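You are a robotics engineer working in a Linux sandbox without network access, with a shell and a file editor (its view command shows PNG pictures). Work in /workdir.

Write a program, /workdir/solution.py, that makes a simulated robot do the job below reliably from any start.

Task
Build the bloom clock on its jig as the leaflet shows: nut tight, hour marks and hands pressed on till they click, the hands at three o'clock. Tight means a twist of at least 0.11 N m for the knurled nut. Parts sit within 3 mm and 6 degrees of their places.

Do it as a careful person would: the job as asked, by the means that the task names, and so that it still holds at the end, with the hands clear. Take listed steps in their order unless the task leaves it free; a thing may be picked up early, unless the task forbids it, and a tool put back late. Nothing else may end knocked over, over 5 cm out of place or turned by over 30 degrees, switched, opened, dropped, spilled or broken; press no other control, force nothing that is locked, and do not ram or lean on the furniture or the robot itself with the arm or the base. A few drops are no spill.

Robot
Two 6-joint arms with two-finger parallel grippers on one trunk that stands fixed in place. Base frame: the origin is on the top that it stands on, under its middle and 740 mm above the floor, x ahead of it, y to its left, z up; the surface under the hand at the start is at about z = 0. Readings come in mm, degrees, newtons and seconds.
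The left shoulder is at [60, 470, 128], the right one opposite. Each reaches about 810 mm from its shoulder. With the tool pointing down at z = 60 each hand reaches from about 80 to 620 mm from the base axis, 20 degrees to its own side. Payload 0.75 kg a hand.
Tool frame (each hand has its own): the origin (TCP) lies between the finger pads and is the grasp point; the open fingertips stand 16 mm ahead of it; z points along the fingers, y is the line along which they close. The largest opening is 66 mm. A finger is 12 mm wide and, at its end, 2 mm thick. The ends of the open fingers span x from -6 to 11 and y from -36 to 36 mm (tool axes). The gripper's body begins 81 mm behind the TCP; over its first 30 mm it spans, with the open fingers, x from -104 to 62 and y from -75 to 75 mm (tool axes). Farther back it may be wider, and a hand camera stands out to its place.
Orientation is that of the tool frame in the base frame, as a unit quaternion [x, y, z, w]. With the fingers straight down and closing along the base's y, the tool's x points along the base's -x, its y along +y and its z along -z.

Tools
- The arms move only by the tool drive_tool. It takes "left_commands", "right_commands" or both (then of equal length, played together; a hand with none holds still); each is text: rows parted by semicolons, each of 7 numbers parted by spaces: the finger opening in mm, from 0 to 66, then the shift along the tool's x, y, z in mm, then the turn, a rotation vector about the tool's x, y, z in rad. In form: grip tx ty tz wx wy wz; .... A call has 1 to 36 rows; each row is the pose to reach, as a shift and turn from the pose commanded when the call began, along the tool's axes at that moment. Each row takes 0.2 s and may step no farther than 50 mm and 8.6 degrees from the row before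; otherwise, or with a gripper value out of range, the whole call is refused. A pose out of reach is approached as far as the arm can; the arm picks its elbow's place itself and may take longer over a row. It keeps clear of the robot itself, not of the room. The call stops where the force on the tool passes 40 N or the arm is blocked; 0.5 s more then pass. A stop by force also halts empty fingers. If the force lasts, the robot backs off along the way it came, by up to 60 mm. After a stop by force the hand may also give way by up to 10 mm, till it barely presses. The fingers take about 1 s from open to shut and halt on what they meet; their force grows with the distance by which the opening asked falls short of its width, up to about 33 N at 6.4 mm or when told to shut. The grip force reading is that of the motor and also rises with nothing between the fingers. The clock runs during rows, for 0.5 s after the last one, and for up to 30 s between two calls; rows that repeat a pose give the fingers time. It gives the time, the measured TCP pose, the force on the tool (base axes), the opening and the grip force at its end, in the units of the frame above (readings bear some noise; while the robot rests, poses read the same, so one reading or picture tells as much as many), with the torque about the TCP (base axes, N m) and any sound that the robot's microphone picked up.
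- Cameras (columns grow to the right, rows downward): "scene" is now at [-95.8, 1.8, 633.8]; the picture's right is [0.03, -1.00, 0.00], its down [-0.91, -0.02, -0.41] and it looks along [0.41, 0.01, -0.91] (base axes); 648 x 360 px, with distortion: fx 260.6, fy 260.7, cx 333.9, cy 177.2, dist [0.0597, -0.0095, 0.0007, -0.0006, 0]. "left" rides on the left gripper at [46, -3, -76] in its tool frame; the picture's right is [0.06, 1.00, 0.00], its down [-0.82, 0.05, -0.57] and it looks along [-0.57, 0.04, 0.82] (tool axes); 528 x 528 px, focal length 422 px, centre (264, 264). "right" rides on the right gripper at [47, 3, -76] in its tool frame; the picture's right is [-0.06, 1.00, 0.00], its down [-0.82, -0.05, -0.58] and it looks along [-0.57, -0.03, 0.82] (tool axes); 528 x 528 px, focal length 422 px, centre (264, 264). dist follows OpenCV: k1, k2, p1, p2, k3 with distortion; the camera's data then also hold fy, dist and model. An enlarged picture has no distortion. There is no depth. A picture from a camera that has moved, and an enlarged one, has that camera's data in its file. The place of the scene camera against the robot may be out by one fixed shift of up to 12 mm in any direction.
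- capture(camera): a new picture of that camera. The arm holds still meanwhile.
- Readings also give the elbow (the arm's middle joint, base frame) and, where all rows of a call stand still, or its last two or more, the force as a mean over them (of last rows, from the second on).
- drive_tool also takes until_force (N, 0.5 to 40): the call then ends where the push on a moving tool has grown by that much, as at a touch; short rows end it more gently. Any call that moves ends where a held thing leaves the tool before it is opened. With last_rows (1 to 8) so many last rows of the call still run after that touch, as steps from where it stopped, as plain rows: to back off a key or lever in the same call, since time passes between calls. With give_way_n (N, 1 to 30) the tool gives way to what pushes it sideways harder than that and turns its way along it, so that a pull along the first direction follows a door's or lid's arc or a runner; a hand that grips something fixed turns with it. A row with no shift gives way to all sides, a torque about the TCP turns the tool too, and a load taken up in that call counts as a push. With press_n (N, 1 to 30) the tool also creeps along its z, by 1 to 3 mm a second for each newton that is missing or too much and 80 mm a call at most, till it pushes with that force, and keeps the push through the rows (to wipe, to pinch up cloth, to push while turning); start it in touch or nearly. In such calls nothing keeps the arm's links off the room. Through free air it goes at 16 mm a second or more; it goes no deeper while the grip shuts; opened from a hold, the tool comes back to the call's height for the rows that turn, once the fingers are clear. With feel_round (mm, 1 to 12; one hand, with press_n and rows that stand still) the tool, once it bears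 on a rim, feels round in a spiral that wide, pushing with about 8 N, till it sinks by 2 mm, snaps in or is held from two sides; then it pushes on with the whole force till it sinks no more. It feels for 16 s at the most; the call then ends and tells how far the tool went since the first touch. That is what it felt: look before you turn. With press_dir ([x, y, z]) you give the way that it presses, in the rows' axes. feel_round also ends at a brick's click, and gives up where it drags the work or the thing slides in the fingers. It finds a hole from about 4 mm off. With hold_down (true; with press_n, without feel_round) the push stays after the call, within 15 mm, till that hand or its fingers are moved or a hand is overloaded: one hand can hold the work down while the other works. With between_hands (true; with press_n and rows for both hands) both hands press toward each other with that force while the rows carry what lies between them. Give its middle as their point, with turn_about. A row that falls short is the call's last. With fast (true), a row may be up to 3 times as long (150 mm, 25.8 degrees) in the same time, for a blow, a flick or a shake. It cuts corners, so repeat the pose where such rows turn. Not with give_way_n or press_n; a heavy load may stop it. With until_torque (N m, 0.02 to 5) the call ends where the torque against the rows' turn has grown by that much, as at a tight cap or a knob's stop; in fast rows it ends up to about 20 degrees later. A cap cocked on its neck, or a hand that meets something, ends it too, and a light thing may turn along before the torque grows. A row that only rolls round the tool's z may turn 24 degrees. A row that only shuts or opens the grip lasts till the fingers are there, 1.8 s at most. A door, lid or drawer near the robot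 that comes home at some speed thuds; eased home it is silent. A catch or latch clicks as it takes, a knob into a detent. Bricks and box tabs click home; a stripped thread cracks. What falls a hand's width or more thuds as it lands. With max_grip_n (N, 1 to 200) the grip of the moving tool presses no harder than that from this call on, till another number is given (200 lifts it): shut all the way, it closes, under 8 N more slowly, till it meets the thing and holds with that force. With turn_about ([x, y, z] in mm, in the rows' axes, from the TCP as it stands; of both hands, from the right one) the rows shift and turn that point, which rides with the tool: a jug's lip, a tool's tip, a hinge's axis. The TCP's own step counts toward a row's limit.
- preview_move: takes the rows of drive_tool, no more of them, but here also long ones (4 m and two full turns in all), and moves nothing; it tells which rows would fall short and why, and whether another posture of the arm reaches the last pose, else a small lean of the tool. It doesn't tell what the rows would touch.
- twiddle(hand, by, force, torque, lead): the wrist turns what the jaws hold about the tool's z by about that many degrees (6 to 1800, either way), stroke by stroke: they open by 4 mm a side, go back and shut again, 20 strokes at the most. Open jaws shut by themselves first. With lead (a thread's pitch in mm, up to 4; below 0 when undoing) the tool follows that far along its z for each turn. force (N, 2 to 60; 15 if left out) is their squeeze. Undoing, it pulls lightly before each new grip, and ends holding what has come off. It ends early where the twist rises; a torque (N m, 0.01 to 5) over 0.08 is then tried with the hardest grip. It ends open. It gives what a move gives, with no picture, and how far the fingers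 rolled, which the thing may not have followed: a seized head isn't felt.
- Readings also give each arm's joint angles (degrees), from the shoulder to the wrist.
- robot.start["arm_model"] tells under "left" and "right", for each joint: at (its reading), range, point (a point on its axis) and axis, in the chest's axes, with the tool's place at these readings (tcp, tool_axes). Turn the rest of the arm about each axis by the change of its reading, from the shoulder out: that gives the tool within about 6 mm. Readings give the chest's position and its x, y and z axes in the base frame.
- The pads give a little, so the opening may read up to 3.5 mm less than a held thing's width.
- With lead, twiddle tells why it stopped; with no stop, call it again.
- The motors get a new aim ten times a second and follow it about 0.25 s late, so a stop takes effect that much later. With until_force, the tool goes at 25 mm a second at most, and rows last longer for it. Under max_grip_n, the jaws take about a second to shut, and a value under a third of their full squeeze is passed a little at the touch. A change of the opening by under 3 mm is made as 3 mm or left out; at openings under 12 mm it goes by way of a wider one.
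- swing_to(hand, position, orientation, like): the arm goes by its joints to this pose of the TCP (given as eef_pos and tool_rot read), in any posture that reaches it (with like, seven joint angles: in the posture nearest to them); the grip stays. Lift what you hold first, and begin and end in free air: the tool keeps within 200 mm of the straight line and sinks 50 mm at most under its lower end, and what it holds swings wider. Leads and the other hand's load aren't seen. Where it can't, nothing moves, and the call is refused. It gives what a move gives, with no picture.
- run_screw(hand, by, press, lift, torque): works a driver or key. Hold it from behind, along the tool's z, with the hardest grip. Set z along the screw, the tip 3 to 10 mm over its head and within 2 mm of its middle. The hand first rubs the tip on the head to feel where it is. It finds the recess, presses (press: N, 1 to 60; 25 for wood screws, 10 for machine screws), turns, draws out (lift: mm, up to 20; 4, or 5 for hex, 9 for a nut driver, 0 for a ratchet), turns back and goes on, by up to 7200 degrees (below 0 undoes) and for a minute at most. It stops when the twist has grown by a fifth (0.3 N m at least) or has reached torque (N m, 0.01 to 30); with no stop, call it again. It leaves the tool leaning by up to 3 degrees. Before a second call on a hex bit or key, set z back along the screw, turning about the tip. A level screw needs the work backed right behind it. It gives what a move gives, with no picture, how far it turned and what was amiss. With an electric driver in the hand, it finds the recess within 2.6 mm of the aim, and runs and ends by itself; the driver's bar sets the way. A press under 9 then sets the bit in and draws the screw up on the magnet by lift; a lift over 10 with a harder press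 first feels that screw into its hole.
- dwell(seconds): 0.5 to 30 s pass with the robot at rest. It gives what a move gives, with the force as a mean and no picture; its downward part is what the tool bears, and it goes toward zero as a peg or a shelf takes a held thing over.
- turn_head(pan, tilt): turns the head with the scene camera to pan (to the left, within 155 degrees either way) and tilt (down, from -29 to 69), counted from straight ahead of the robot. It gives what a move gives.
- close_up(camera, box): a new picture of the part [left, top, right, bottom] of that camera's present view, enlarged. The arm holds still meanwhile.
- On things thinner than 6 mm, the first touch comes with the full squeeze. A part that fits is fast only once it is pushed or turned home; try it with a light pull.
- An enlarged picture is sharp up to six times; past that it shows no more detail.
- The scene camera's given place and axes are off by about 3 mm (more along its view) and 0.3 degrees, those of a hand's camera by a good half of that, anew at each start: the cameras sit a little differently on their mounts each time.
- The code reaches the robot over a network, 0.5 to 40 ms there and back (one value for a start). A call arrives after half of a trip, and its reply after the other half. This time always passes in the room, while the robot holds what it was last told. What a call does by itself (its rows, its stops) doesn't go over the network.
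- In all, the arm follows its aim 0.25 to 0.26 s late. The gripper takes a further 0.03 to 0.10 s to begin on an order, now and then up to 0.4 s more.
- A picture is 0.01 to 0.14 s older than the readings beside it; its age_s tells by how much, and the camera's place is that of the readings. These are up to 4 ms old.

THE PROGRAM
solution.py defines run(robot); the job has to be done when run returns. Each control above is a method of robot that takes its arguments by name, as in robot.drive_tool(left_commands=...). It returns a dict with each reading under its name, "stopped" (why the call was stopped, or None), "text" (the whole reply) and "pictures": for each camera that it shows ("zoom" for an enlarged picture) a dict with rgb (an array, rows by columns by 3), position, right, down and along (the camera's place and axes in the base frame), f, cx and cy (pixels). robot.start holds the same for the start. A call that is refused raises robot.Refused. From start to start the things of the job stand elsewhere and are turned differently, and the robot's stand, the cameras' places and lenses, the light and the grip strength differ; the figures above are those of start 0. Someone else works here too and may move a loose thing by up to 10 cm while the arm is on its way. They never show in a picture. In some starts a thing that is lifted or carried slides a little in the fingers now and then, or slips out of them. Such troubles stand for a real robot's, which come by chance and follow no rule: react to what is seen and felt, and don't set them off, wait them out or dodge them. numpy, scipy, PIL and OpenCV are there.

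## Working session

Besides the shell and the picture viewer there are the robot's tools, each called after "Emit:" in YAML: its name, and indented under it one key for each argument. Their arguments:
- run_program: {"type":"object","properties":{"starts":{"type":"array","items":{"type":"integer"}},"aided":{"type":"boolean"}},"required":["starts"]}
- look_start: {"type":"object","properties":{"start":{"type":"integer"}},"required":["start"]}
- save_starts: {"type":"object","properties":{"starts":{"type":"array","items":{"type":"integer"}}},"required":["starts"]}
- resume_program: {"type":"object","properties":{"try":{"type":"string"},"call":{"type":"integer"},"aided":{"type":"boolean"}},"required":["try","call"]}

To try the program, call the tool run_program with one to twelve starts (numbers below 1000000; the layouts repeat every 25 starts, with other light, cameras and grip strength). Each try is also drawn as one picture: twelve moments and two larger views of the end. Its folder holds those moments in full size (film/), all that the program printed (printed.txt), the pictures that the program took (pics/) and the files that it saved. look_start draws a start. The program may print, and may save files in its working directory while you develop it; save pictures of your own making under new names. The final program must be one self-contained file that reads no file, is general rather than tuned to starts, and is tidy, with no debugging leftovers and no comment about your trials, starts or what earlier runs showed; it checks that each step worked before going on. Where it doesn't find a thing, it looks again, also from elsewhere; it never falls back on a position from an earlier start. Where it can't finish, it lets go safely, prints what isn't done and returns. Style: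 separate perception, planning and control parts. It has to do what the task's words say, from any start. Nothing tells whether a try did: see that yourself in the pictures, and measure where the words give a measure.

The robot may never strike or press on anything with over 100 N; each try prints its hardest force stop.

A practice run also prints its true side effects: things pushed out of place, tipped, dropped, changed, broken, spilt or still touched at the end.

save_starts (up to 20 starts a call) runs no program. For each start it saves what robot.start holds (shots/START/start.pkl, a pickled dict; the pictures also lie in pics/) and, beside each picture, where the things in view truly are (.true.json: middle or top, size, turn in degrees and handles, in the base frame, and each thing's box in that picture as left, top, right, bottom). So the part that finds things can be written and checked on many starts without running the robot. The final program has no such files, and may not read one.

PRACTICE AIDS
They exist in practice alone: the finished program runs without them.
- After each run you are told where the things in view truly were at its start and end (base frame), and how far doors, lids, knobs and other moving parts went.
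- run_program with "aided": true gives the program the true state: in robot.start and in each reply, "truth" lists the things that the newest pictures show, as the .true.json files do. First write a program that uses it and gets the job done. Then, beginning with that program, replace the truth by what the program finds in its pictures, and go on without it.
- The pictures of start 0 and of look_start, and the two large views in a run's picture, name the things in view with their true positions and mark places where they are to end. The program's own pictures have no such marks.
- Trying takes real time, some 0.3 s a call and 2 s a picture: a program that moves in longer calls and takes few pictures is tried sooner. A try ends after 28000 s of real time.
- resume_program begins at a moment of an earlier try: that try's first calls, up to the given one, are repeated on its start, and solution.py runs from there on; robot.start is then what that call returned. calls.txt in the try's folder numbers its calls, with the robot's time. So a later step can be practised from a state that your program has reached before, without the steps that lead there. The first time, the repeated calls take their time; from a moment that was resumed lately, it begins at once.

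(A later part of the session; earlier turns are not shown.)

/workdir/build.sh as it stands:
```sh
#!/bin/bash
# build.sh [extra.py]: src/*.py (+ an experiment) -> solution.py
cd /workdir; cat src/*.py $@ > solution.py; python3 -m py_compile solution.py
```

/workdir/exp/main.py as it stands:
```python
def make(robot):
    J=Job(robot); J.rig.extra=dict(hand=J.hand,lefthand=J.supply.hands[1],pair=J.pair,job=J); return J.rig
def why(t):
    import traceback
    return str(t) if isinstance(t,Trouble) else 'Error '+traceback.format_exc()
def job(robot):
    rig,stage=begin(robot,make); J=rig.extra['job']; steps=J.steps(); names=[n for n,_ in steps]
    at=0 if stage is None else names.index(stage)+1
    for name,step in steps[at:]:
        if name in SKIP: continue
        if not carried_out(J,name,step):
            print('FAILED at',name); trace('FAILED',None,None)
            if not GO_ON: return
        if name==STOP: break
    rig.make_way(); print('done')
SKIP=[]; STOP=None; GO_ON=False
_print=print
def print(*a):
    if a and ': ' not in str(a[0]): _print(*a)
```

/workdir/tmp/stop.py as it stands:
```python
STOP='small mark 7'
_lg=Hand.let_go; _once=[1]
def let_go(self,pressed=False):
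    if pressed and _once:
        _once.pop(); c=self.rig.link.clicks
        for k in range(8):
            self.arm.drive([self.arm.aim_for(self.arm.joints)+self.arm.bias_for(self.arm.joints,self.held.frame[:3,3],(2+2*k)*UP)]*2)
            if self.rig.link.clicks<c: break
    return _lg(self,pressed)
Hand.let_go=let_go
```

```bash
cd /workdir; grep -v " over .* mark" runs/051_start53/trace.txt | cut -c1-190; grep heard runs/051_start53/drive.txt | cut -c1-150
```

```text
265 t=1226 survey n=[0. 0. 0. 0. 0. 1. 0.] board=[ 403.67 -283.22   -0.  ]
266 t=1230 examine minute hand [ 217.15 -537.3     0.  ] tilt 0.0 [(0.93, 'mi', 0), (0.93, 'mi', 0), (0.93, 'mi', 0), (0.93, 'mi', 0), ('free', 0.93, 0.93, (-0.4))] d=[-0.65  0.16  0.  ] [ 0
267 t=1235 hover minute hand [ 217.22 -537.38    0.  ] tilt 0.0 [(0.88, 'mi', 0)] d=[ 0.07 -0.08  0.  ] [ 0.    0.   -0.05] lean=9.97 pitch=10.0
268 t=1239 settle ok=1.0 secs=1.1 miss=[ 0.39  0.14 -0.23]
269 t=1240 gripped opening=12.9 off=[ 0.37  0.38 -0.16]
270 t=1242 held minute hand [ 216.29 -536.84   27.04] tilt 0.2 [0.96, 0.96, 0.96] d=[-0.08  0.23 -0.27] [-0.19  0.02 -0.27]
271 t=1247 held minute hand [378.49 -60.01 104.38] tilt 0.9 [0.0, 0.0, 0.94] d=[-0.04  0.06 -0.26] [ 0.4   0.78 -6.14]
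272 t=1251 held minute hand [377.71 -58.54 104.55] tilt 0.2 [0.95, 0.95, 0.95] d=[ 0.06 -0.02 -0.17] [ 0.06 -0.11 -0.03]
273 t=1251 shaft movement [358.57 -60.    40.  ] tilt 0.0 [0.95, 0.95, 0.95] d=[-0.36 -0.29  0.  ] [0. 0. 0.] share=0.89
274 t=1260 settle ok=1.0 secs=7.0 miss=[-0.06 -0.39 -4.47]
275 t=1262 sunk off=[-0.15 -0.12  2.27]
276 t=1262 held minute hand [357.56 -60.14  87.51] tilt 1.7 [0.92, 0.92, 0.92] d=[-0.87 -0.02  1.94] [-0.99  1.04 -0.05]
277 t=1265 push force=10.0 F=[-1.1 -1.9  4.7] p=[357.23 -60.06  85.73]
278 t=1265 held minute hand [357.54 -60.03  85.05] tilt 1.2 [0.94, 0.94, 0.94] d=[ 0.31  0.03 -0.68] [ 0.65 -0.36 -0.06]
279 t=1267 push force=15.0 F=[-4.9 -7.6  1.7] p=[357.61 -60.43  81.47]
280 t=1267 pushed off=[-0.97 -0.42 -1.83] clicks=0.0
281 t=1274 seated minute hand [358.72 -59.54  83.41] tilt 0.0 [(0.78, 'mi', 0), (0.76, 'mi', 0), (0.77, 'mi', 0), (0.77, 'mi', 0)] d=[0.15 0.46 0.11] [  0.    0.  -11.5]
282 t=1276 hover minute hand [358.58 -59.33  83.41] tilt 0.0 [(0.7, 'mi', 0)] d=[-0.15  0.21  0.  ] [0.   0.   0.99] lean=9.86 pitch=10.0
283 t=1281 settle ok=1.0 secs=2.4 miss=[-0.42 -0.   -0.38]
284 t=1282 gripped opening=12.9 off=[-0.05 -0.32 -0.38]
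285 t=1284 TROUBLE why=the minute hand has not stayed in its place
286 t=1287 held minute hand [358.65 -60.32 157.44] tilt 4.8 [0.98, 0.98, 0.98] d=[0.56 0.26 0.97] [4.99 0.62 0.47]
287 t=1289 held minute hand [353.77 -45.3  104.64] tilt 0.5 [1.0, 1.0, 1.0] d=[-0.02 -0.08  0.12] [-0.08  0.37  0.23]
288 t=1289 shaft movement [358.72 -60.11  40.  ] tilt 0.0 [1.0, 1.0, 1.0] d=[ 0.15 -0.11  0.  ] [0. 0. 0.] share=1.0
289 t=1295 settle ok=1.0 secs=4.6 miss=[-0.48 -0.29 -4.63]
290 t=1297 sunk off=[0.1  0.11 3.2 ]
291 t=1299 sunk off=[-0.22  0.25  0.06]
292 t=1299 held minute hand [358.56 -60.35  84.13] tilt 1.7 [0.95, 0.95, 0.95] d=[ 0.05 -0.48  0.77] [-0.41  0.57  0.43]
293 t=1301 push force=10.0 F=[-0.5 -0.1  6.7] p=[358.58 -60.28  83.91]
294 t=1301 held minute hand [358.6  -60.2   83.83] tilt 1.3 [0.95, 0.95, 0.95] d=[ 0.02  0.09 -0.08] [ 0.25 -0.4  -0.1 ]
295 t=1304 push force=15.0 F=[-4.4 -4.9  2.8] p=[358.71 -60.    82.73]
296 t=1304 pushed off=[-0.01  0.12 -0.57] clicks=1.0
== checkpoint minute hand call 1085 t=1308.0
309 t=1313 over hour hand [359.57 -59.81  74.69] tilt 0.0 [(0.71, 'ho', 0), (0.72, 'ho', 0), (0.72, 'ho', 0), (0.71, 'ho', 0)] d=[ 0.64 -0.09 -0.31] [0.   0.   0.39]
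310 t=1313 over minute hand [359.48 -59.6   82.97] tilt 0.0 [(0.95, 'mi', 0), (0.94, 'mi', 0), (0.94, 'mi', 0), (0.95, 'mi', 0)] d=[ 0.76  0.51 -0.33] [0.   0.   0.16]
== checkpoint looking the clock over call 1088 t=1314.1
1303.7 r n=9 [358.13 -56.77 100.97] q=[ 53.   31.7  68.4   3.7  78.3 -51.8] F=[-4.4 -4.9  2.8] op=12.9 gf=23.1  ['heard: snap']
```

```bash
cd /workdir; echo "STOP='small mark 8'" > tmp/stop.py; ./build.sh exp/trace.py exp/main.py tmp/stop.py
```

```text
(no output)
```

Emit:
resume_program:
  try: "050_start68"
  call: 879

```text
start 68: the program ran to its end; ended at 1203 s after 84 calls; force stops 0; side effects: none; picture: runs/052_start68/film.png
truly, at the start (base frame, mm): clock movement middle [232.0, -170.0, 25.0], turned 135.0 degrees; rubber washer middle [403.0, -357.0, 23.0], turned -90.0 degrees; painted clock face middle [272.0, 141.0, 48.0], turned -95.0 degrees; knurled nut middle [121.0, -159.0, 5.0], turned 19.0 degrees; large hour mark middle [460.0, -139.0, 7.0], turned -33.0 degrees; small hour mark middle [332.0, -161.0, 7.0], turned 130.0 degrees; small hour mark middle [315.0, -218.0, 7.0], turned 24.0 degrees; large hour mark middle [502.0, -227.0, 7.0], turned 27.0 degrees; small hour mark middle [228.0, -240.0, 7.0], turned 66.0 degrees; small hour mark middle [258.0, -330.0, 7.0], turned 94.0 degrees; large hour mark middle [439.0, -283.0, 14.0], turned -90.0 degrees; small hour mark middle [411.0, -168.0, 7.0], turned 22.0 degrees; small hour mark middle [439.0, -249.0, 14.0], turned -30.0 degrees; large hour mark middle [573.0, -236.0, 7.0], turned -101.0 degrees; small hour mark middle [403.0, -283.0, 14.0], turned -90.0 degrees; small hour mark middle [403.0, -319.0, 14.0], turned -90.0 degrees
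truly, at the end (base frame, mm): painted clock face middle [358.0, -60.0, 62.0], turned -90.0 degrees; knurled nut middle [358.0, -60.0, 69.0], turned -6.0 degrees; large hour mark middle [432.0, -60.0, 67.0], turned -108.0 degrees; small hour mark middle [395.0, 4.0, 67.0], turned 115.0 degrees; small hour mark middle [422.0, -97.0, 67.0], turned 69.0 degrees; large hour mark middle [358.0, -134.0, 67.0], turned 42.0 degrees; small hour mark middle [294.0, -23.0, 67.0], turned 82.0 degrees; small hour mark middle [321.0, 4.0, 67.0], turned 49.0 degrees; large hour mark middle [284.0, -60.0, 67.0], turned -75.0 degrees; small hour mark middle [422.0, -23.0, 67.0], turned -10.0 degrees; small hour mark middle [395.0, -124.0, 67.0], turned -58.0 degrees; large hour mark middle [358.0, 14.0, 67.0], turned -131.0 degrees; small hour mark middle [321.0, -124.0, 67.0], turned -60.0 degrees; small hour mark middle [294.0, -97.0, 67.0], turned -60.0 degrees; hour hand middle [190.0, -353.0, 4.0], turned 14.0 degrees; minute hand middle [215.0, -442.0, 4.0], turned 177.0 degrees
resumed /workdir/ckpt/050_start68_879_1104.4.pkl 1104.4
done
```

Emit:
resume_program:
  try: "050_start66"
  call: 859

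```text
start 66: the program ran to its end; ended at 1135 s after 43 calls; force stops 0; side effects: none; picture: runs/053_start66/film.png
truly, at the start (base frame, mm): clock movement middle [470.0, -237.0, 25.0], turned -165.0 degrees; rubber washer middle [357.0, -359.0, 23.0], turned -91.0 degrees; painted clock face middle [278.0, 109.0, 48.0], turned -62.0 degrees; knurled nut middle [112.0, -159.0, 5.0], turned -77.0 degrees; large hour mark middle [402.0, -185.0, 8.0], turned 176.0 degrees; small hour mark middle [323.0, -248.0, 14.0], turned -91.0 degrees; large hour mark middle [395.0, -250.0, 14.0], turned -91.0 degrees; large hour mark middle [394.0, -286.0, 14.0], turned -91.0 degrees; small hour mark middle [360.0, -213.0, 14.0], turned -91.0 degrees; small hour mark middle [290.0, -276.0, 6.0], turned -91.0 degrees; large hour mark middle [394.0, -322.0, 14.0], turned -91.0 degrees; small hour mark middle [358.0, -285.0, 14.0], turned -91.0 degrees; hour hand middle [151.0, -228.0, 4.0], turned -67.0 degrees; minute hand middle [218.0, -395.0, 4.0], turned 41.0 degrees; oak frame strip middle [312.0, 463.0, 11.0], turned -179.0 degrees; oak frame strip middle [308.0, 515.0, 11.0], turned 0.0 degrees
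truly, at the end (base frame, mm): painted clock face middle [308.0, -60.0, 62.0], turned -89.0 degrees; knurled nut middle [308.0, -60.0, 69.0], turned -93.0 degrees; large hour mark middle [307.0, 14.0, 67.0], turned 110.0 degrees; small hour mark middle [344.0, 5.0, 67.0], turned 109.0 degrees; small hour mark middle [245.0, -98.0, 67.0], turned -76.0 degrees; large hour mark middle [382.0, -59.0, 67.0], turned -105.0 degrees; small hour mark middle [371.0, -22.0, 67.0], turned -78.0 degrees; large hour mark middle [234.0, -61.0, 67.0], turned -80.0 degrees; small hour mark middle [270.0, 3.0, 67.0], turned -106.0 degrees; small hour mark middle [346.0, -123.0, 67.0], turned -12.0 degrees; large hour mark middle [309.0, -134.0, 67.0], turned -76.0 degrees; small hour mark middle [272.0, -125.0, 67.0], turned -61.0 degrees; small hour mark middle [243.0, -24.0, 67.0], turned -43.0 degrees; hour hand middle [151.0, -228.0, 4.0], turned -67.0 degrees; minute hand middle [218.0, -395.0, 4.0], turned 41.0 degrees; oak frame strip middle [312.0, 359.0, 11.0], turned 180.0 degrees
resumed /workdir/ckpt/050_start66_859_1082.2.pkl 1082.2
done
```

```bash
cd /workdir; head -4 runs/052_start68/trace.txt | cut -c1-170; for s in 51 53 54 56 57 64 65 67 69 75; do grep -H -E "TROUBLE|NONE|awkward|aside|ok=0" runs/050_start$s/trace.txt | grep -v "minute hand is not" | sed 's/runs.050_start//;s/.trace.txt//' | cut -c1-150; done; ./build.sh exp/trace.py exp/main.py; cp -r src tmp/src_054
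```

```text
214 t=1108 survey n=[3. 0. 0. 0. 1. 1. 0.] board=[ 395.2  -282.67   -0.04]
215 t=1112 examine NONE small mark [ 401.75 -130.17   65.02] [(0.0, 'sm', 92), (0.0, 'sm', 42), (0.0, 'sm', 44), (0.0, 'sm', 90), ('free', 0.0, 0.0, (5.2))]
216 t=1116 examine NONE small mark [ 401.75 -130.17   65.02] [((0.0), 'sm', 10), ((0.0), 'sm', 76), ((0.0), 'sm', 19), ((0.0), 'la', 22), ((0.0), 'sm', 31), ((0.0), 'sm',
217 t=1126 examine small mark [ 403.4  -167.67    0.  ] tilt 0.0 [(0.96, 'sm', 0), (0.62, 'sm', 87), (0.54, 'sm', 86), (0.43, 'sm', 98), ('free', 0.96, 0.96, (-0.4))] d=[
53:  2 t=135 examine NONE movement [ 190.39 -144.4     0.  ] [(0.0, 'mo', 0), (0.0, 'mo', 0), (0.0, 'mo', 0), (0.0, 'mo', 0), ('free', 0.0, 0.0, (0.0)
53:  3 t=138 examine NONE movement [ 190.39 -144.4     0.  ] [((0.0), 'mo', 31), ((0.0), 'mo', 31), ((0.0), 'mo', 34), ((0.0), 'mo', 30), ((0.0), 'mo'
54:  2 t=128 examine NONE movement [441.21  -3.91   0.  ] [(0.0, 'mo', 0), (0.0, 'mo', 0), (0.0, 'mo', 0), (0.0, 'mo', 0), ('free', 0.0, 0.0, (-1.6))]
54:  3 t=133 examine NONE movement [441.21  -3.91   0.  ] [((0.0), 'mo', 31), ((0.0), 'mo', 32), ((0.0), 'mo', 36), ((0.0), 'mo', 36), ((0.0), 'mo', 3
65: 95 t=627 hover NONE large mark [ 370.4  -421.99    0.  ] [0.0, np.float32(0.0)] lean=0.2 pitch=0.0
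65: 96 t=627 TROUBLE why=the large mark is no longer where it was
65:199 t=974 examine NONE small mark [ 447.68 -296.41    0.  ] [(0.51, 'sm', 98), (0.52, 'sm', 100), (0.54, 'sm', 87), (0.53, 'sm', 86), ('free', 0.54
65:213 t=1024 examine NONE small mark [ 442.45 -241.32    0.  ] [(0.48, 'sm', 98), (0.59, 'sm', 87), (0.54, 'sm', 87), (0.58, 'sm', 100), ('free', 0.5
65:226 t=1065 examine NONE small mark [ 462.09 -182.14    0.  ] [(0.53, 'sm', 87), (0.56, 'sm', 98), (0.49, 'sm', 87), (0.52, 'sm', 102), ('free', 0.5
67: 18 t=217 TROUBLE why=an arm was stopped: stopped in row 5 (right hand): the held thing left the tool; the commanded pose is now the measured one
67:191 t=965 awkward p=[ 275.82 -242.04   14.  ] axis=[ 0.  0. -1.]
67:192 t=968 examine NONE small mark [ 451.86 -240.48    0.  ] [(0.58, 'sm', 101), (0.48, 'sm', 101), (0.5, 'sm', 87), (0.57, 'sm', 86), ('free', 0.58
67:218 t=1063 hover NONE small mark [188.17 -61.1    0.  ] [0.0, np.float32(0.0)] lean=9.86 pitch=10.0
67:219 t=1063 TROUBLE why=the small mark is no longer where it was
67:222 t=1076 awkward p=[195.67  24.52  14.  ] axis=[ 0.  0. -1.]
67:223 t=1076 awkward p=[ 275.82 -242.04   14.  ] axis=[ 0.  0. -1.]
67:247 t=1208 awkward p=[195.67  24.52  14.  ] axis=[ 0.  0. -1.]
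67:251 t=1252 aside p=[195.67  24.52  14.  ] axis=[ 0.  0. -1.]
75:140 t=758 examine NONE small mark [ 355.27 -244.86    7.  ] [(0.62, 'sm', 101), (0.63, 'sm', 87), (0.61, 'sm', 85), (0.6, 'sm', 99), ('free', 0.62,
75:153 t=807 examine NONE small mark [ 319.21 -281.3     7.  ] [(0.62, 'sm', 102), (0.52, 'sm', 97), (0.53, 'sm', 85), (0.65, 'sm', 87), ('free', 0.65
75:179 t=894 examine NONE small mark [ 272.51 -336.6     0.  ] [(0.57, 'sm', 100), (0.58, 'sm', 101), (0.59, 'sm', 88), (0.53, 'sm', 88), ('free', 0.5
75:206 t=982 awkward p=[ 312.54 -159.39   14.  ] axis=[ 0.  0. -1.]
75:219 t=1020 awkward p=[ 312.54 -159.39   14.  ] axis=[ 0.  0. -1.]
```

Emit:
run_program:
  starts: [77,79,81,82,83,84,85,86,87,88,89,90]

```text
start 77: the program ran to its end; ended at 1419 s after 1171 calls; force stops 0; side effects: none; picture: runs/054_start77/film.png
truly, at the start (base frame, mm): clock movement middle [414.0, 36.0, 25.0], turned -70.0 degrees; rubber washer middle [353.0, -357.0, 23.0], turned -90.0 degrees; painted clock face middle [304.0, 209.0, 48.0], turned -69.0 degrees; knurled nut middle [92.0, -225.0, 5.0], turned -154.0 degrees; large hour mark middle [405.0, -166.0, 7.0], turned 31.0 degrees; small hour mark middle [180.0, -190.0, 7.0], turned -84.0 degrees; small hour mark middle [317.0, -247.0, 14.0], turned -90.0 degrees; large hour mark middle [389.0, -247.0, 14.0], turned -90.0 degrees; small hour mark middle [153.0, -310.0, 7.0], turned 129.0 degrees; small hour mark middle [179.0, -375.0, 7.0], turned -74.0 degrees; large hour mark middle [389.0, -283.0, 14.0], turned -90.0 degrees; small hour mark middle [245.0, -208.0, 7.0], turned -110.0 degrees; small hour mark middle [268.0, -261.0, 7.0], turned -171.0 degrees; large hour mark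 middle [459.0, -382.0, 7.0], turned -31.0 degrees; small hour mark middle [353.0, -283.0, 14.0], turned -90.0 degrees; small hour mark middle [285.0, -294.0, 6.0], turned -92.0 degrees
truly, at the end (base frame, mm): painted clock face middle [308.0, -61.0, 62.0], turned -91.0 degrees; knurled nut middle [309.0, -60.0, 69.0], turned -169.0 degrees; large hour mark middle [310.0, 13.0, 67.0], turned 61.0 degrees; small hour mark middle [245.0, -22.0, 67.0], turned -87.0 degrees; small hour mark middle [244.0, -96.0, 67.0], turned -78.0 degrees; large hour mark middle [382.0, -62.0, 67.0], turned -92.0 degrees; small hour mark middle [372.0, -99.0, 67.0], turned -158.0 degrees; small hour mark middle [273.0, 4.0, 67.0], turned -164.0 degrees; large hour mark middle [307.0, -135.0, 67.0], turned -76.0 degrees; small hour mark middle [373.0, -25.0, 67.0], turned -50.0 degrees; small hour mark middle [347.0, 3.0, 67.0], turned -12.0 degrees; large hour mark middle [234.0, -59.0, 67.0], turned 58.0 degrees; small hour mark middle [270.0, -124.0, 67.0], turned -62.0 degrees; small hour mark middle [344.0, -125.0, 67.0], turned -103.0 degrees; hour hand middle [309.0, -80.0, 79.0], turned -90.0 degrees; minute hand middle [338.0, -61.0, 87.0], turned -91.0 degrees
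done

start 79: the program ran to its end; ended at 1234 s after 1068 calls; force stops 0; side effects: none; picture: runs/054_start79/film.png
truly, at the start (base frame, mm): clock movement middle [434.0, -3.0, 25.0], turned -58.0 degrees; rubber washer middle [392.0, -377.0, 23.0], turned -99.0 degrees; painted clock face middle [362.0, 171.0, 48.0], turned -94.0 degrees; knurled nut middle [188.0, -179.0, 5.0], turned -18.0 degrees; large hour mark middle [417.0, -175.0, 7.0], turned -107.0 degrees; small hour mark middle [233.0, -129.0, 7.0], turned -157.0 degrees; small hour mark middle [313.0, -171.0, 6.0], turned 9.0 degrees; large hour mark middle [444.0, -274.0, 14.0], turned -99.0 degrees; small hour mark middle [273.0, -236.0, 7.0], turned 1.0 degrees; small hour mark middle [362.0, -334.0, 14.0], turned -99.0 degrees; large hour mark middle [438.0, -309.0, 14.0], turned -99.0 degrees; small hour mark middle [186.0, -115.0, 7.0], turned 118.0 degrees; small hour mark middle [408.0, -268.0, 14.0], turned -99.0 degrees; large hour mark middle [433.0, -345.0, 14.0], turned -99.0 degrees; small hour mark middle [301.0, -294.0, 7.0], turned -27.0 degrees; small hour mark middle [185.0, -218.0, 7.0], turned 64.0 degrees
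truly, at the end (base frame, mm): painted clock face middle [309.0, -61.0, 62.0], turned -90.0 degrees; knurled nut middle [308.0, -61.0, 69.0], turned -32.0 degrees; large hour mark middle [308.0, 13.0, 67.0], turned -94.0 degrees; small hour mark middle [346.0, 3.0, 67.0], turned -144.0 degrees; small hour mark middle [373.0, -24.0, 67.0], turned -138.0 degrees; large hour mark middle [309.0, -135.0, 67.0], turned -68.0 degrees; small hour mark middle [346.0, -125.0, 67.0], turned 0.0 degrees; small hour mark middle [244.0, -24.0, 67.0], turned -54.0 degrees; large hour mark middle [235.0, -61.0, 67.0], turned -54.0 degrees; small hour mark middle [272.0, 3.0, 67.0], turned 157.0 degrees; small hour mark middle [272.0, -125.0, 67.0], turned -69.0 degrees; large hour mark middle [383.0, -61.0, 67.0], turned -85.0 degrees; small hour mark middle [245.0, -98.0, 67.0], turned 3.0 degrees; small hour mark middle [373.0, -98.0, 67.0], turned 49.0 degrees; hour hand middle [308.0, -81.0, 79.0], turned -90.0 degrees; minute hand middle [338.0, -61.0, 87.0], turned -90.0 degrees
done

start 81: the program ran to its end; ended at 1213 s after 1047 calls; force stops 0; side effects: none; picture: runs/054_start81/film.png
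truly, at the start (base frame, mm): clock movement middle [183.0, -356.0, 25.0], turned -70.0 degrees; rubber washer middle [403.0, -407.0, 23.0], turned -90.0 degrees; painted clock face middle [403.0, 158.0, 48.0], turned -77.0 degrees; knurled nut middle [240.0, -239.0, 5.0], turned -91.0 degrees; large hour mark middle [503.0, -145.0, 7.0], turned 57.0 degrees; small hour mark middle [253.0, -192.0, 7.0], turned 171.0 degrees; small hour mark middle [309.0, -236.0, 7.0], turned -80.0 degrees; large hour mark middle [439.0, -297.0, 14.0], turned -90.0 degrees; small hour mark middle [335.0, -316.0, 6.0], turned 91.0 degrees; small hour mark middle [367.0, -369.0, 14.0], turned -90.0 degrees; large hour mark middle [512.0, -289.0, 7.0], turned -76.0 degrees; small hour mark middle [437.0, -260.0, 14.0], turned -164.0 degrees; large hour mark middle [544.0, -376.0, 7.0], turned 50.0 degrees; small hour mark middle [403.0, -333.0, 14.0], turned -90.0 degrees; small hour mark middle [403.0, -369.0, 14.0], turned -90.0 degrees; hour hand middle [291.0, -336.0, 4.0], turned -170.0 degrees
truly, at the end (base frame, mm): painted clock face middle [358.0, -110.0, 62.0], turned -90.0 degrees; knurled nut middle [357.0, -111.0, 69.0], turned -114.0 degrees; large hour mark middle [432.0, -110.0, 67.0], turned 86.0 degrees; small hour mark middle [422.0, -73.0, 67.0], turned -144.0 degrees; small hour mark middle [395.0, -174.0, 67.0], turned -81.0 degrees; large hour mark middle [358.0, -184.0, 67.0], turned -75.0 degrees; small hour mark middle [321.0, -174.0, 67.0], turned 154.0 degrees; small hour mark middle [294.0, -147.0, 67.0], turned -46.0 degrees; large hour mark middle [358.0, -36.0, 67.0], turned -46.0 degrees; small hour mark middle [321.0, -46.0, 67.0], turned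 -133.0 degrees; small hour mark middle [395.0, -46.0, 67.0], turned 26.0 degrees; large hour mark middle [284.0, -110.0, 67.0], turned 94.0 degrees; small hour mark middle [422.0, -147.0, 67.0], turned -76.0 degrees; small hour mark middle [294.0, -73.0, 67.0], turned -60.0 degrees; hour hand middle [357.0, -131.0, 79.0], turned -91.0 degrees; minute hand middle [387.0, -111.0, 87.0], turned -90.0 degrees
done

start 82: the program ran to its end; ended at 1186 s after 972 calls; force stops 0; side effects: none; picture: runs/054_start82/film.png
truly, at the start (base frame, mm): clock movement middle [488.0, -173.0, 25.0], turned -78.0 degrees; rubber washer middle [403.0, -407.0, 23.0], turned -90.0 degrees; painted clock face middle [346.0, 81.0, 48.0], turned -92.0 degrees; knurled nut middle [175.0, -279.0, 5.0], turned -37.0 degrees; large hour mark middle [506.0, -285.0, 7.0], turned -97.0 degrees; small hour mark middle [367.0, -261.0, 14.0], turned -90.0 degrees; small hour mark middle [296.0, -239.0, 7.0], turned 34.0 degrees; large hour mark middle [272.0, -196.0, 7.0], turned 148.0 degrees; small hour mark middle [318.0, -275.0, 7.0], turned -171.0 degrees; small hour mark middle [200.0, -427.0, 7.0], turned -81.0 degrees; large hour mark middle [468.0, -319.0, 8.0], turned 40.0 degrees; small hour mark middle [336.0, -213.0, 7.0], turned 109.0 degrees; small hour mark middle [403.0, -297.0, 14.0], turned -90.0 degrees; large hour mark middle [496.0, -359.0, 7.0], turned -16.0 degrees; small hour mark middle [251.0, -283.0, 7.0], turned 45.0 degrees; small hour mark middle [403.0, -369.0, 14.0], turned -90.0 degrees
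truly, at the end (base frame, mm): painted clock face middle [357.0, -111.0, 62.0], turned -90.0 degrees; knurled nut middle [358.0, -111.0, 69.0], turned -66.0 degrees; large hour mark middle [431.0, -111.0, 67.0], turned -67.0 degrees; small hour mark middle [394.0, -47.0, 67.0], turned -121.0 degrees; small hour mark middle [320.0, -175.0, 67.0], turned 34.0 degrees; large hour mark middle [357.0, -185.0, 67.0], turned 147.0 degrees; small hour mark middle [293.0, -74.0, 67.0], turned -140.0 degrees; small hour mark middle [293.0, -148.0, 67.0], turned -38.0 degrees; large hour mark middle [357.0, -37.0, 67.0], turned 109.0 degrees; small hour mark middle [394.0, -175.0, 67.0], turned -100.0 degrees; small hour mark middle [421.0, -74.0, 67.0], turned -106.0 degrees; large hour mark middle [283.0, -111.0, 67.0], turned 29.0 degrees; small hour mark middle [421.0, -148.0, 67.0], turned 45.0 degrees; small hour mark middle [320.0, -47.0, 67.0], turned -31.0 degrees; hour hand middle [358.0, -131.0, 79.0], turned -88.0 degrees; minute hand middle [387.0, -111.0, 87.0], turned -90.0 degrees
done

start 83: the program ran to its end; ended at 1169 s after 986 calls; force stops 0; side effects: none; picture: runs/054_start83/film.png
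truly, at the start (base frame, mm): clock movement middle [143.0, -185.0, 25.0], turned -144.0 degrees; rubber washer middle [353.0, -357.0, 23.0], turned -90.0 degrees; painted clock face middle [267.0, 205.0, 48.0], turned -125.0 degrees; knurled nut middle [152.0, -262.0, 5.0], turned 68.0 degrees; large hour mark middle [377.0, -161.0, 7.0], turned 170.0 degrees; small hour mark middle [130.0, -91.0, 7.0], turned 121.0 degrees; small hour mark middle [215.0, -178.0, 7.0], turned -140.0 degrees; large hour mark middle [389.0, -247.0, 14.0], turned -90.0 degrees; small hour mark middle [284.0, -307.0, 6.0], turned 89.0 degrees; small hour mark middle [258.0, -231.0, 7.0], turned -6.0 degrees; large hour mark middle [389.0, -283.0, 14.0], turned -90.0 degrees; small hour mark middle [200.0, -119.0, 7.0], turned 111.0 degrees; small hour mark middle [353.0, -247.0, 14.0], turned -90.0 degrees; large hour mark middle [389.0, -319.0, 14.0], turned -90.0 degrees; small hour mark middle [240.0, -270.0, 7.0], turned -121.0 degrees; small hour mark middle [353.0, -319.0, 14.0], turned -90.0 degrees
truly, at the end (base frame, mm): painted clock face middle [309.0, -60.0, 62.0], turned -91.0 degrees; knurled nut middle [308.0, -60.0, 69.0], turned 61.0 degrees; large hour mark middle [310.0, 14.0, 67.0], turned 117.0 degrees; small hour mark middle [273.0, 5.0, 67.0], turned 135.0 degrees; small hour mark middle [245.0, -22.0, 67.0], turned -126.0 degrees; large hour mark middle [307.0, -134.0, 67.0], turned -76.0 degrees; small hour mark middle [347.0, 3.0, 67.0], turned -170.0 degrees; small hour mark middle [372.0, -98.0, 67.0], turned -7.0 degrees; large hour mark middle [383.0, -61.0, 67.0], turned -91.0 degrees; small hour mark middle [373.0, -24.0, 67.0], turned 139.0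 degrees; small hour mark middle [270.0, -123.0, 67.0], turned -63.0 degrees; large hour mark middle [235.0, -59.0, 67.0], turned -60.0 degrees; small hour mark middle [344.0, -125.0, 67.0], turned -106.0 degrees; small hour mark middle [244.0, -96.0, 67.0], turned -62.0 degrees; hour hand middle [308.0, -80.0, 79.0], turned -90.0 degrees; minute hand middle [338.0, -61.0, 87.0], turned -91.0 degrees
done

start 84: the program ran to its end; ended at 1317 s after 1033 calls; force stops 0; side effects: none; picture: runs/054_start84/film.png
truly, at the start (base frame, mm): clock movement middle [134.0, -60.0, 25.0], turned 35.0 degrees; rubber washer middle [353.0, -357.0, 23.0], turned -90.0 degrees; painted clock face middle [315.0, 171.0, 48.0], turned -77.0 degrees; knurled nut middle [135.0, -235.0, 5.0], turned -95.0 degrees; large hour mark middle [258.0, -182.0, 7.0], turned -128.0 degrees; small hour mark middle [152.0, -139.0, 7.0], turned 19.0 degrees; small hour mark middle [359.0, -154.0, 7.0], turned -152.0 degrees; large hour mark middle [515.0, -250.0, 7.0], turned 154.0 degrees; small hour mark middle [317.0, -283.0, 14.0], turned -90.0 degrees; small hour mark middle [317.0, -319.0, 14.0], turned -90.0 degrees; large hour mark middle [465.0, -245.0, 7.0], turned -47.0 degrees; small hour mark middle [353.0, -211.0, 14.0], turned -90.0 degrees; small hour mark middle [432.0, -193.0, 7.0], turned 95.0 degrees; large hour mark middle [448.0, -317.0, 7.0], turned -161.0 degrees; small hour mark middle [353.0, -283.0, 14.0], turned -90.0 degrees; small hour mark middle [353.0, -319.0, 14.0], turned -90.0 degrees
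truly, at the end (base frame, mm): painted clock face middle [309.0, -59.0, 62.0], turned -90.0 degrees; knurled nut middle [309.0, -59.0, 69.0], turned -109.0 degrees; large hour mark middle [309.0, 15.0, 67.0], turned 173.0 degrees; small hour mark middle [346.0, -123.0, 67.0], turned -11.0 degrees; small hour mark middle [346.0, 5.0, 67.0], turned -95.0 degrees; large hour mark middle [309.0, -133.0, 67.0], turned 123.0 degrees; small hour mark middle [245.0, -22.0, 67.0], turned -59.0 degrees; small hour mark middle [373.0, -22.0, 67.0], turned -120.0 degrees; large hour mark middle [383.0, -59.0, 67.0], turned -32.0 degrees; small hour mark middle [272.0, -123.0, 67.0], turned -75.0 degrees; small hour mark middle [245.0, -96.0, 67.0], turned 123.0 degrees; large hour mark middle [235.0, -59.0, 67.0], turned -115.0 degrees; small hour mark middle [272.0, 5.0, 67.0], turned -104.0 degrees; small hour mark middle [373.0, -96.0, 67.0], turned -74.0 degrees; hour hand middle [309.0, -79.0, 79.0], turned -90.0 degrees; minute hand middle [338.0, -59.0, 87.0], turned -90.0 degrees
done

start 85: the program ran to its end; ended at 1296 s after 1039 calls; force stops 0; side effects: none; picture: runs/054_start85/film.png
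truly, at the start (base frame, mm): clock movement middle [177.0, -248.0, 25.0], turned -34.0 degrees; rubber washer middle [403.0, -407.0, 23.0], turned -90.0 degrees; painted clock face middle [298.0, 102.0, 48.0], turned -93.0 degrees; knurled nut middle [264.0, -261.0, 5.0], turned -115.0 degrees; large hour mark middle [514.0, -82.0, 7.0], turned -7.0 degrees; small hour mark middle [312.0, -261.0, 7.0], turned 135.0 degrees; small hour mark middle [367.0, -297.0, 14.0], turned -90.0 degrees; large hour mark middle [524.0, -205.0, 7.0], turned -98.0 degrees; small hour mark middle [367.0, -333.0, 14.0], turned -90.0 degrees; small hour mark middle [367.0, -369.0, 14.0], turned -90.0 degrees; large hour mark middle [529.0, -284.0, 7.0], turned -140.0 degrees; small hour mark middle [485.0, -258.0, 7.0], turned -11.0 degrees; small hour mark middle [520.0, -162.0, 7.0], turned 117.0 degrees; large hour mark middle [439.0, -369.0, 14.0], turned -90.0 degrees; small hour mark middle [403.0, -333.0, 14.0], turned -90.0 degrees; small hour mark middle [300.0, -215.0, 7.0], turned 19.0 degrees
truly, at the end (base frame, mm): painted clock face middle [358.0, -110.0, 62.0], turned -90.0 degrees; knurled nut middle [357.0, -111.0, 69.0], turned -124.0 degrees; large hour mark middle [432.0, -111.0, 67.0], turned -8.0 degrees; small hour mark middle [422.0, -148.0, 67.0], turned 135.0 degrees; small hour mark middle [294.0, -73.0, 67.0], turned -61.0 degrees; large hour mark middle [358.0, -36.0, 67.0], turned -68.0 degrees; small hour mark middle [294.0, -147.0, 67.0], turned -61.0 degrees; small hour mark middle [320.0, -174.0, 67.0], turned -61.0 degrees; large hour mark middle [284.0, -110.0, 67.0], turned -96.0 degrees; small hour mark middle [422.0, -74.0, 67.0],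 turned 95.0 degrees; small hour mark middle [395.0, -46.0, 67.0], turned 40.0 degrees; large hour mark middle [357.0, -184.0, 67.0], turned -60.0 degrees; small hour mark middle [394.0, -175.0, 67.0], turned -60.0 degrees; small hour mark middle [321.0, -46.0, 67.0], turned 4.0 degrees; hour hand middle [357.0, -131.0, 79.0], turned -91.0 degrees; minute hand middle [387.0, -111.0, 87.0], turned -91.0 degrees
done

start 86: the program ran to its end; ended at 1143 s after 1041 calls; force stops 0; side effects: none; picture: runs/054_start86/film.png
truly, at the start (base frame, mm): clock movement middle [124.0, -144.0, 25.0], turned -80.0 degrees; rubber washer middle [403.0, -407.0, 23.0], turned -90.0 degrees; painted clock face middle [347.0, 73.0, 48.0], turned -56.0 degrees; knurled nut middle [276.0, -393.0, 5.0], turned -155.0 degrees; large hour mark middle [439.0, -261.0, 14.0], turned -90.0 degrees; small hour mark middle [367.0, -261.0, 14.0], turned -90.0 degrees; small hour mark middle [367.0, -297.0, 14.0], turned -90.0 degrees; large hour mark middle [439.0, -297.0, 14.0], turned -90.0 degrees; small hour mark middle [367.0, -333.0, 14.0], turned -90.0 degrees; small hour mark middle [209.0, -306.0, 7.0], turned -175.0 degrees; large hour mark middle [484.0, -354.0, 7.0], turned 129.0 degrees; small hour mark middle [403.0, -297.0, 14.0], turned -90.0 degrees; large hour mark middle [342.0, -520.0, 7.0], turned -109.0 degrees; small hour mark middle [227.0, -351.0, 7.0], turned 136.0 degrees; small hour mark middle [312.0, -349.0, 7.0], turned 35.0 degrees; hour hand middle [143.0, -323.0, 4.0], turned 159.0 degrees
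truly, at the end (base frame, mm): painted clock face middle [358.0, -111.0, 62.0], turned -90.0 degrees; knurled nut middle [359.0, -110.0, 69.0], turned -125.0 degrees; large hour mark middle [358.0, -37.0, 67.0], turned -62.0 degrees; small hour mark middle [322.0, -175.0, 67.0], turned -77.0 degrees; small hour mark middle [295.0, -148.0, 67.0], turned -61.0 degrees; large hour mark middle [359.0, -185.0, 67.0], turned -90.0 degrees; small hour mark middle [396.0, -174.0, 67.0], turned -61.0 degrees; small hour mark middle [422.0, -73.0, 67.0], turned -101.0 degrees; large hour mark middle [284.0, -111.0, 67.0], turned -172.0 degrees; small hour mark middle [395.0, -46.0, 67.0], turned 148.0 degrees; small hour mark middle [294.0, -74.0, 67.0], turned -62.0 degrees; large hour mark middle [432.0, -110.0, 67.0], turned 10.0 degrees; small hour mark middle [321.0, -47.0, 67.0], turned 165.0 degrees; small hour mark middle [423.0, -147.0, 67.0], turned 50.0 degrees; hour hand middle [358.0, -130.0, 79.0], turned -91.0 degrees; minute hand middle [388.0, -110.0, 87.0], turned -91.0 degrees
done

start 87: the program ran to its end; ended at 1222 s after 1014 calls; force stops 0; side effects: none; picture: runs/054_start87/film.png
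truly, at the start (base frame, mm): clock movement middle [103.0, -259.0, 25.0], turned 46.0 degrees; rubber washer middle [399.0, -366.0, 23.0], turned -91.0 degrees; painted clock face middle [342.0, 206.0, 48.0], turned -110.0 degrees; knurled nut middle [268.0, -253.0, 5.0], turned 82.0 degrees; large hour mark middle [454.0, -110.0, 7.0], turned 42.0 degrees; small hour mark middle [316.0, -203.0, 7.0], turned 13.0 degrees; small hour mark middle [365.0, -255.0, 14.0], turned -91.0 degrees; large hour mark middle [443.0, -166.0, 7.0], turned -73.0 degrees; small hour mark middle [364.0, -291.0, 14.0], turned -91.0 degrees; small hour mark middle [363.0, -327.0, 14.0], turned -91.0 degrees; large hour mark middle [506.0, -234.0, 7.0], turned 28.0 degrees; small hour mark middle [402.0, -220.0, 14.0], turned -91.0 degrees; small hour mark middle [401.0, -256.0, 14.0], turned -91.0 degrees; large hour mark middle [538.0, -318.0, 7.0], turned -58.0 degrees; small hour mark middle [484.0, -327.0, 7.0], turned -56.0 degrees; small hour mark middle [399.0, -328.0, 14.0], turned -91.0 degrees
truly, at the end (base frame, mm): painted clock face middle [359.0, -60.0, 62.0], turned -90.0 degrees; knurled nut middle [359.0, -60.0, 69.0], turned 87.0 degrees; large hour mark middle [359.0, -134.0, 67.0], turned -61.0 degrees; small hour mark middle [396.0, 4.0, 67.0], turned -33.0 degrees; small hour mark middle [423.0, -97.0, 67.0], turned -122.0 degrees; large hour mark middle [433.0, -60.0, 67.0], turned -102.0 degrees; small hour mark middle [322.0, 4.0, 67.0], turned -17.0 degrees; small hour mark middle [295.0, -23.0, 67.0], turned -107.0 degrees; large hour mark middle [359.0, 14.0, 67.0], turned 140.0 degrees; small hour mark middle [295.0, -97.0, 67.0], turned -62.0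 degrees; small hour mark middle [322.0, -124.0, 67.0], turned -62.0 degrees; large hour mark middle [285.0, -60.0, 67.0], turned -13.0 degrees; small hour mark middle [423.0, -23.0, 67.0], turned 33.0 degrees; small hour mark middle [396.0, -124.0, 67.0], turned -78.0 degrees; hour hand middle [359.0, -80.0, 79.0], turned -89.0 degrees; minute hand middle [388.0, -60.0, 87.0], turned -90.0 degrees
done

start 88: the program ran to its end; ended at 1303 s after 1070 calls; force stops 0; side effects: none; picture: runs/054_start88/film.png
truly, at the start (base frame, mm): clock movement middle [135.0, -83.0, 25.0], turned -109.0 degrees; rubber washer middle [377.0, -395.0, 23.0], turned -101.0 degrees; painted clock face middle [371.0, 111.0, 48.0], turned -67.0 degrees; knurled nut middle [260.0, -186.0, 5.0], turned -86.0 degrees; large hour mark middle [398.0, -152.0, 8.0], turned -24.0 degrees; small hour mark middle [370.0, -245.0, 14.0], turned -101.0 degrees; small hour mark middle [363.0, -280.0, 14.0], turned -101.0 degrees; large hour mark middle [518.0, -133.0, 7.0], turned 21.0 degrees; small hour mark middle [356.0, -315.0, 14.0], turned -101.0 degrees; small hour mark middle [349.0, -351.0, 14.0], turned -101.0 degrees; large hour mark middle [532.0, -195.0, 7.0], turned -24.0 degrees; large hour mark middle [420.0, -365.0, 14.0], turned -101.0 degrees; small hour mark middle [384.0, -358.0, 14.0], turned -101.0 degrees; hour hand middle [219.0, -278.0, 4.0], turned 101.0 degrees; minute hand middle [216.0, -466.0, 4.0], turned 155.0 degrees; oak frame strip middle [362.0, 463.0, 11.0], turned -179.0 degrees
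truly, at the end (base frame, mm): clock movement middle [357.0, -61.0, 65.0], turned -90.0 degrees; painted clock face middle [357.0, -61.0, 62.0], turned -90.0 degrees; knurled nut middle [357.0, -61.0, 69.0], turned -89.0 degrees; large hour mark middle [357.0, 13.0, 67.0], turned 93.0 degrees; large hour mark middle [357.0, -135.0, 67.0], turned -11.0 degrees; large hour mark middle [283.0, -61.0, 67.0], turned -57.0 degrees; hour hand middle [357.0, -81.0, 79.0], turned -91.0 degrees; minute hand middle [387.0, -61.0, 87.0], turned -91.0 degrees; oak frame strip middle [362.0, 359.0, 11.0], turned -180.0 degrees; oak frame strip middle [358.0, 411.0, 11.0], turned -1.0 degrees; oak frame strip middle [362.0, 463.0, 11.0], turned -179.0 degrees; pin holder middle [390.0, -322.0, 13.0], turned -101.0 degrees; oak frame strip middle [358.0, 515.0, 11.0], turned 0.0 degrees; face rest middle [371.0, 111.0, 23.0], turned -67.0 degrees; black mounting board middle [368.0, 690.0, 18.0], turned -90.0 degrees
done

start 89: the program ran to its end; ended at 1233 s after 1007 calls; force stops 0; side effects: none; picture: runs/054_start89/film.png
truly, at the start (base frame, mm): clock movement middle [159.0, -157.0, 25.0], turned -178.0 degrees; rubber washer middle [403.0, -357.0, 23.0], turned -90.0 degrees; painted clock face middle [314.0, 135.0, 48.0], turned -55.0 degrees; knurled nut middle [150.0, -249.0, 5.0], turned -77.0 degrees; large hour mark middle [477.0, -224.0, 7.0], turned -157.0 degrees; small hour mark middle [238.0, -217.0, 7.0], turned -54.0 degrees; small hour mark middle [274.0, -244.0, 7.0], turned -149.0 degrees; large hour mark middle [439.0, -247.0, 14.0], turned -90.0 degrees; small hour mark middle [256.0, -352.0, 7.0], turned -82.0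 degrees; small hour mark middle [356.0, -428.0, 7.0], turned -12.0 degrees; large hour mark middle [439.0, -283.0, 14.0], turned -90.0 degrees; small hour mark middle [403.0, -211.0, 14.0], turned -90.0 degrees; small hour mark middle [403.0, -247.0, 14.0], turned -90.0 degrees; large hour mark middle [524.0, -244.0, 7.0], turned -88.0 degrees; small hour mark middle [304.0, -169.0, 7.0], turned -70.0 degrees; small hour mark middle [493.0, -281.0, 7.0], turned 66.0 degrees
truly, at the end (base frame, mm): painted clock face middle [358.0, -60.0, 62.0], turned -90.0 degrees; knurled nut middle [358.0, -60.0, 69.0], turned -103.0 degrees; large hour mark middle [357.0, 14.0, 67.0], turned -58.0 degrees; small hour mark middle [320.0, 4.0, 67.0], turned -114.0 degrees; small hour mark middle [422.0, -96.0, 67.0], turned -88.0 degrees; large hour mark middle [358.0, -134.0, 67.0], turned -73.0 degrees; small hour mark middle [421.0, -22.0, 67.0], turned -141.0 degrees; small hour mark middle [293.0, -23.0, 67.0], turned 46.0 degrees; large hour mark middle [284.0, -60.0, 67.0], turned -75.0 degrees; small hour mark middle [294.0, -97.0, 67.0], turned -61.0 degrees; small hour mark middle [395.0, -123.0, 67.0], turned -76.0 degrees; large hour mark middle [432.0, -59.0, 67.0], turned -42.0 degrees; small hour mark middle [394.0, 5.0, 67.0], turned -101.0 degrees; small hour mark middle [321.0, -124.0, 67.0], turned 95.0 degrees; hour hand middle [358.0, -80.0, 79.0], turned -91.0 degrees; minute hand middle [388.0, -60.0, 87.0], turned -91.0 degrees
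done

start 90: the program ran to its end; ended at 1238 s after 1037 calls; force stops 0; side effects: none; picture: runs/054_start90/film.png
truly, at the start (base frame, mm): clock movement middle [170.0, -348.0, 25.0], turned 155.0 degrees; rubber washer middle [353.0, -357.0, 23.0], turned -90.0 degrees; painted clock face middle [370.0, 182.0, 48.0], turned -119.0 degrees; knurled nut middle [223.0, -174.0, 5.0], turned -50.0 degrees; large hour mark middle [432.0, -138.0, 7.0], turned 24.0 degrees; small hour mark middle [285.0, -223.0, 6.0], turned 92.0 degrees; small hour mark middle [353.0, -247.0, 14.0], turned -19.0 degrees; large hour mark middle [389.0, -247.0, 14.0], turned -90.0 degrees; small hour mark middle [317.0, -283.0, 14.0], turned -90.0 degrees; small hour mark middle [317.0, -319.0, 14.0], turned -90.0 degrees; large hour mark middle [389.0, -283.0, 14.0], turned -90.0 degrees; small hour mark middle [353.0, -211.0, 14.0], turned -90.0 degrees; large hour mark middle [367.0, -422.0, 7.0], turned -111.0 degrees; small hour mark middle [439.0, -241.0, 7.0], turned -35.0 degrees; small hour mark middle [444.0, -296.0, 7.0], turned 121.0 degrees; hour hand middle [233.0, -288.0, 4.0], turned 96.0 degrees
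truly, at the end (base frame, mm): painted clock face middle [308.0, -60.0, 62.0], turned -90.0 degrees; knurled nut middle [308.0, -61.0, 69.0], turned -51.0 degrees; large hour mark middle [309.0, 14.0, 67.0], turned 9.0 degrees; small hour mark middle [346.0, 4.0, 67.0], turned 18.0 degrees; small hour mark middle [271.0, -124.0, 67.0], turned 8.0 degrees; large hour mark middle [308.0, -134.0, 67.0], turned -75.0 degrees; small hour mark middle [345.0, -124.0, 67.0], turned -75.0 degrees; small hour mark middle [244.0, -97.0, 67.0], turned -63.0 degrees; large hour mark middle [234.0, -60.0, 67.0], turned -62.0 degrees; small hour mark middle [372.0, -97.0, 67.0], turned -76.0 degrees; small hour mark middle [272.0, 4.0, 67.0], turned -179.0 degrees; large hour mark middle [382.0, -60.0, 67.0], turned -15.0 degrees; small hour mark middle [373.0, -23.0, 67.0], turned -5.0 degrees; small hour mark middle [244.0, -23.0, 67.0], turned 165.0 degrees; hour hand middle [308.0, -81.0, 79.0], turned -91.0 degrees; minute hand middle [338.0, -60.0, 87.0], turned -89.0 degrees
done
```

```bash
cd /workdir; for d in runs/054_start*; do echo -n "${d: -2}:$(grep -c snap $d/drive.txt)/$(grep heard $d/drive.txt | grep -vc snap) "; done; echo; grep -H -E "TROUBLE|aside|ok=0| tap " runs/054_start*/trace.txt | sed 's/runs.054_start//;s/.trace.txt//' | cut -c1-150; grep -E " over " runs/054_start88/trace.txt | cut -c1-110
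```

```text
77:14/0 79:14/0 81:14/0 82:14/0 83:14/0 84:14/0 85:14/0 86:14/0 87:14/0 88:14/0 89:14/0 90:14/0 
77: 18 t=195 TROUBLE why=an arm was stopped: stopped in row 12 (right hand): the held thing left the tool; the commanded pose is now the measured one
77:177 t=928 tap off=[ 0.6   0.24 -0.43] opening=2.7
77:261 t=1307 tap off=[-0.17  1.06 -0.65] opening=2.7
79: 41 t=290 TROUBLE why=an arm was stopped: stopped in row 8 (right hand): the held thing left the tool; the commanded pose is now the measured one
79: 45 t=304 TROUBLE why=the nut is no longer where it was
84:130 t=803 TROUBLE why=the small mark is no longer where it was
86:  0 t=4 TROUBLE why=the face is not to be seen
86:  1 t=9 TROUBLE why=the face is not to be seen
86:  2 t=11 TROUBLE why=the face is not to be seen
86:  3 t=14 TROUBLE why=the face is not to be seen
86:  4 t=17 TROUBLE why=the face is not to be seen
86:  5 t=20 TROUBLE why=the face is not to be seen
87: 95 t=650 TROUBLE why=the large mark is no longer where it was
89:113 t=680 TROUBLE why=the large mark is no longer where it was
271 t=1295 over large mark [280.86 -61.86  59.56] tilt 0.1 [0.9322033898305084, np.float32(1.0)] d=[-0.37 -2.0
272 t=1295 over large mark [429.11 -62.05  59.53] tilt 0.1 [0.9661016949152542, np.float32(0.7237956)] d=[-0.4
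273 t=1295 over large mark [ 354.75 -135.96   59.79] tilt 0.1 [1.0, np.float32(1.0)] d=[-0.51 -0.65 -0.36] [0.
274 t=1295 over large mark [355.06  12.11  59.56] tilt 0.1 [1.0, np.float32(1.0)] d=[-0.07 -1.01 -0.22] [0. 0.
275 t=1295 over small mark [290.85 -98.8   59.46] tilt 0.1 [1.0, np.float32(1.0)] d=[-0.62 -0.14 -0.51] [0. 0.
276 t=1295 over small mark [ 391.76 -126.07   59.86] tilt 0.1 [1.0, np.float32(1.0)] d=[-0.47 -0.76 -0.24] [0.
277 t=1295 over small mark [ 317.57 -125.93   59.96] tilt 0.1 [1.0, np.float32(1.0)] d=[-0.05 -0.6  -0.06] [0.
278 t=1295 over small mark [419.1  -99.05  59.69] tilt 0.1 [1.0, np.float32(1.0)] d=[-0.65 -0.5  -0.46] [0. 0.
279 t=1295 over small mark [290.88 -24.86  59.47] tilt 0.1 [1.0, np.float32(1.0)] d=[-0.21 -0.12 -0.26] [0. 0.
280 t=1295 over small mark [317.85   2.23  59.69] tilt 0.1 [1.0, np.float32(1.0)] d=[ 0.28 -0.07  0.01] [0. 0.
281 t=1295 over small mark [418.78 -25.03  60.11] tilt 0.1 [1.0, np.float32(1.0)] d=[-0.13 -1.88 -0.03] [0. 0.
282 t=1295 over small mark [392.71   2.18  58.97] tilt 0.1 [1.0, np.float32(1.0)] d=[-1.02 -0.65 -0.83] [0. 0.
285 t=1298 over minute hand [355.93 -61.87  82.66] tilt 0.0 [(0.96, 'mi', 0), (0.96, 'mi', 0), (0.96, 'mi', 0)
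== checkpoint looking the clock over call 1070 t=1303.3
```

View /workdir/runs/054_start88/film.png

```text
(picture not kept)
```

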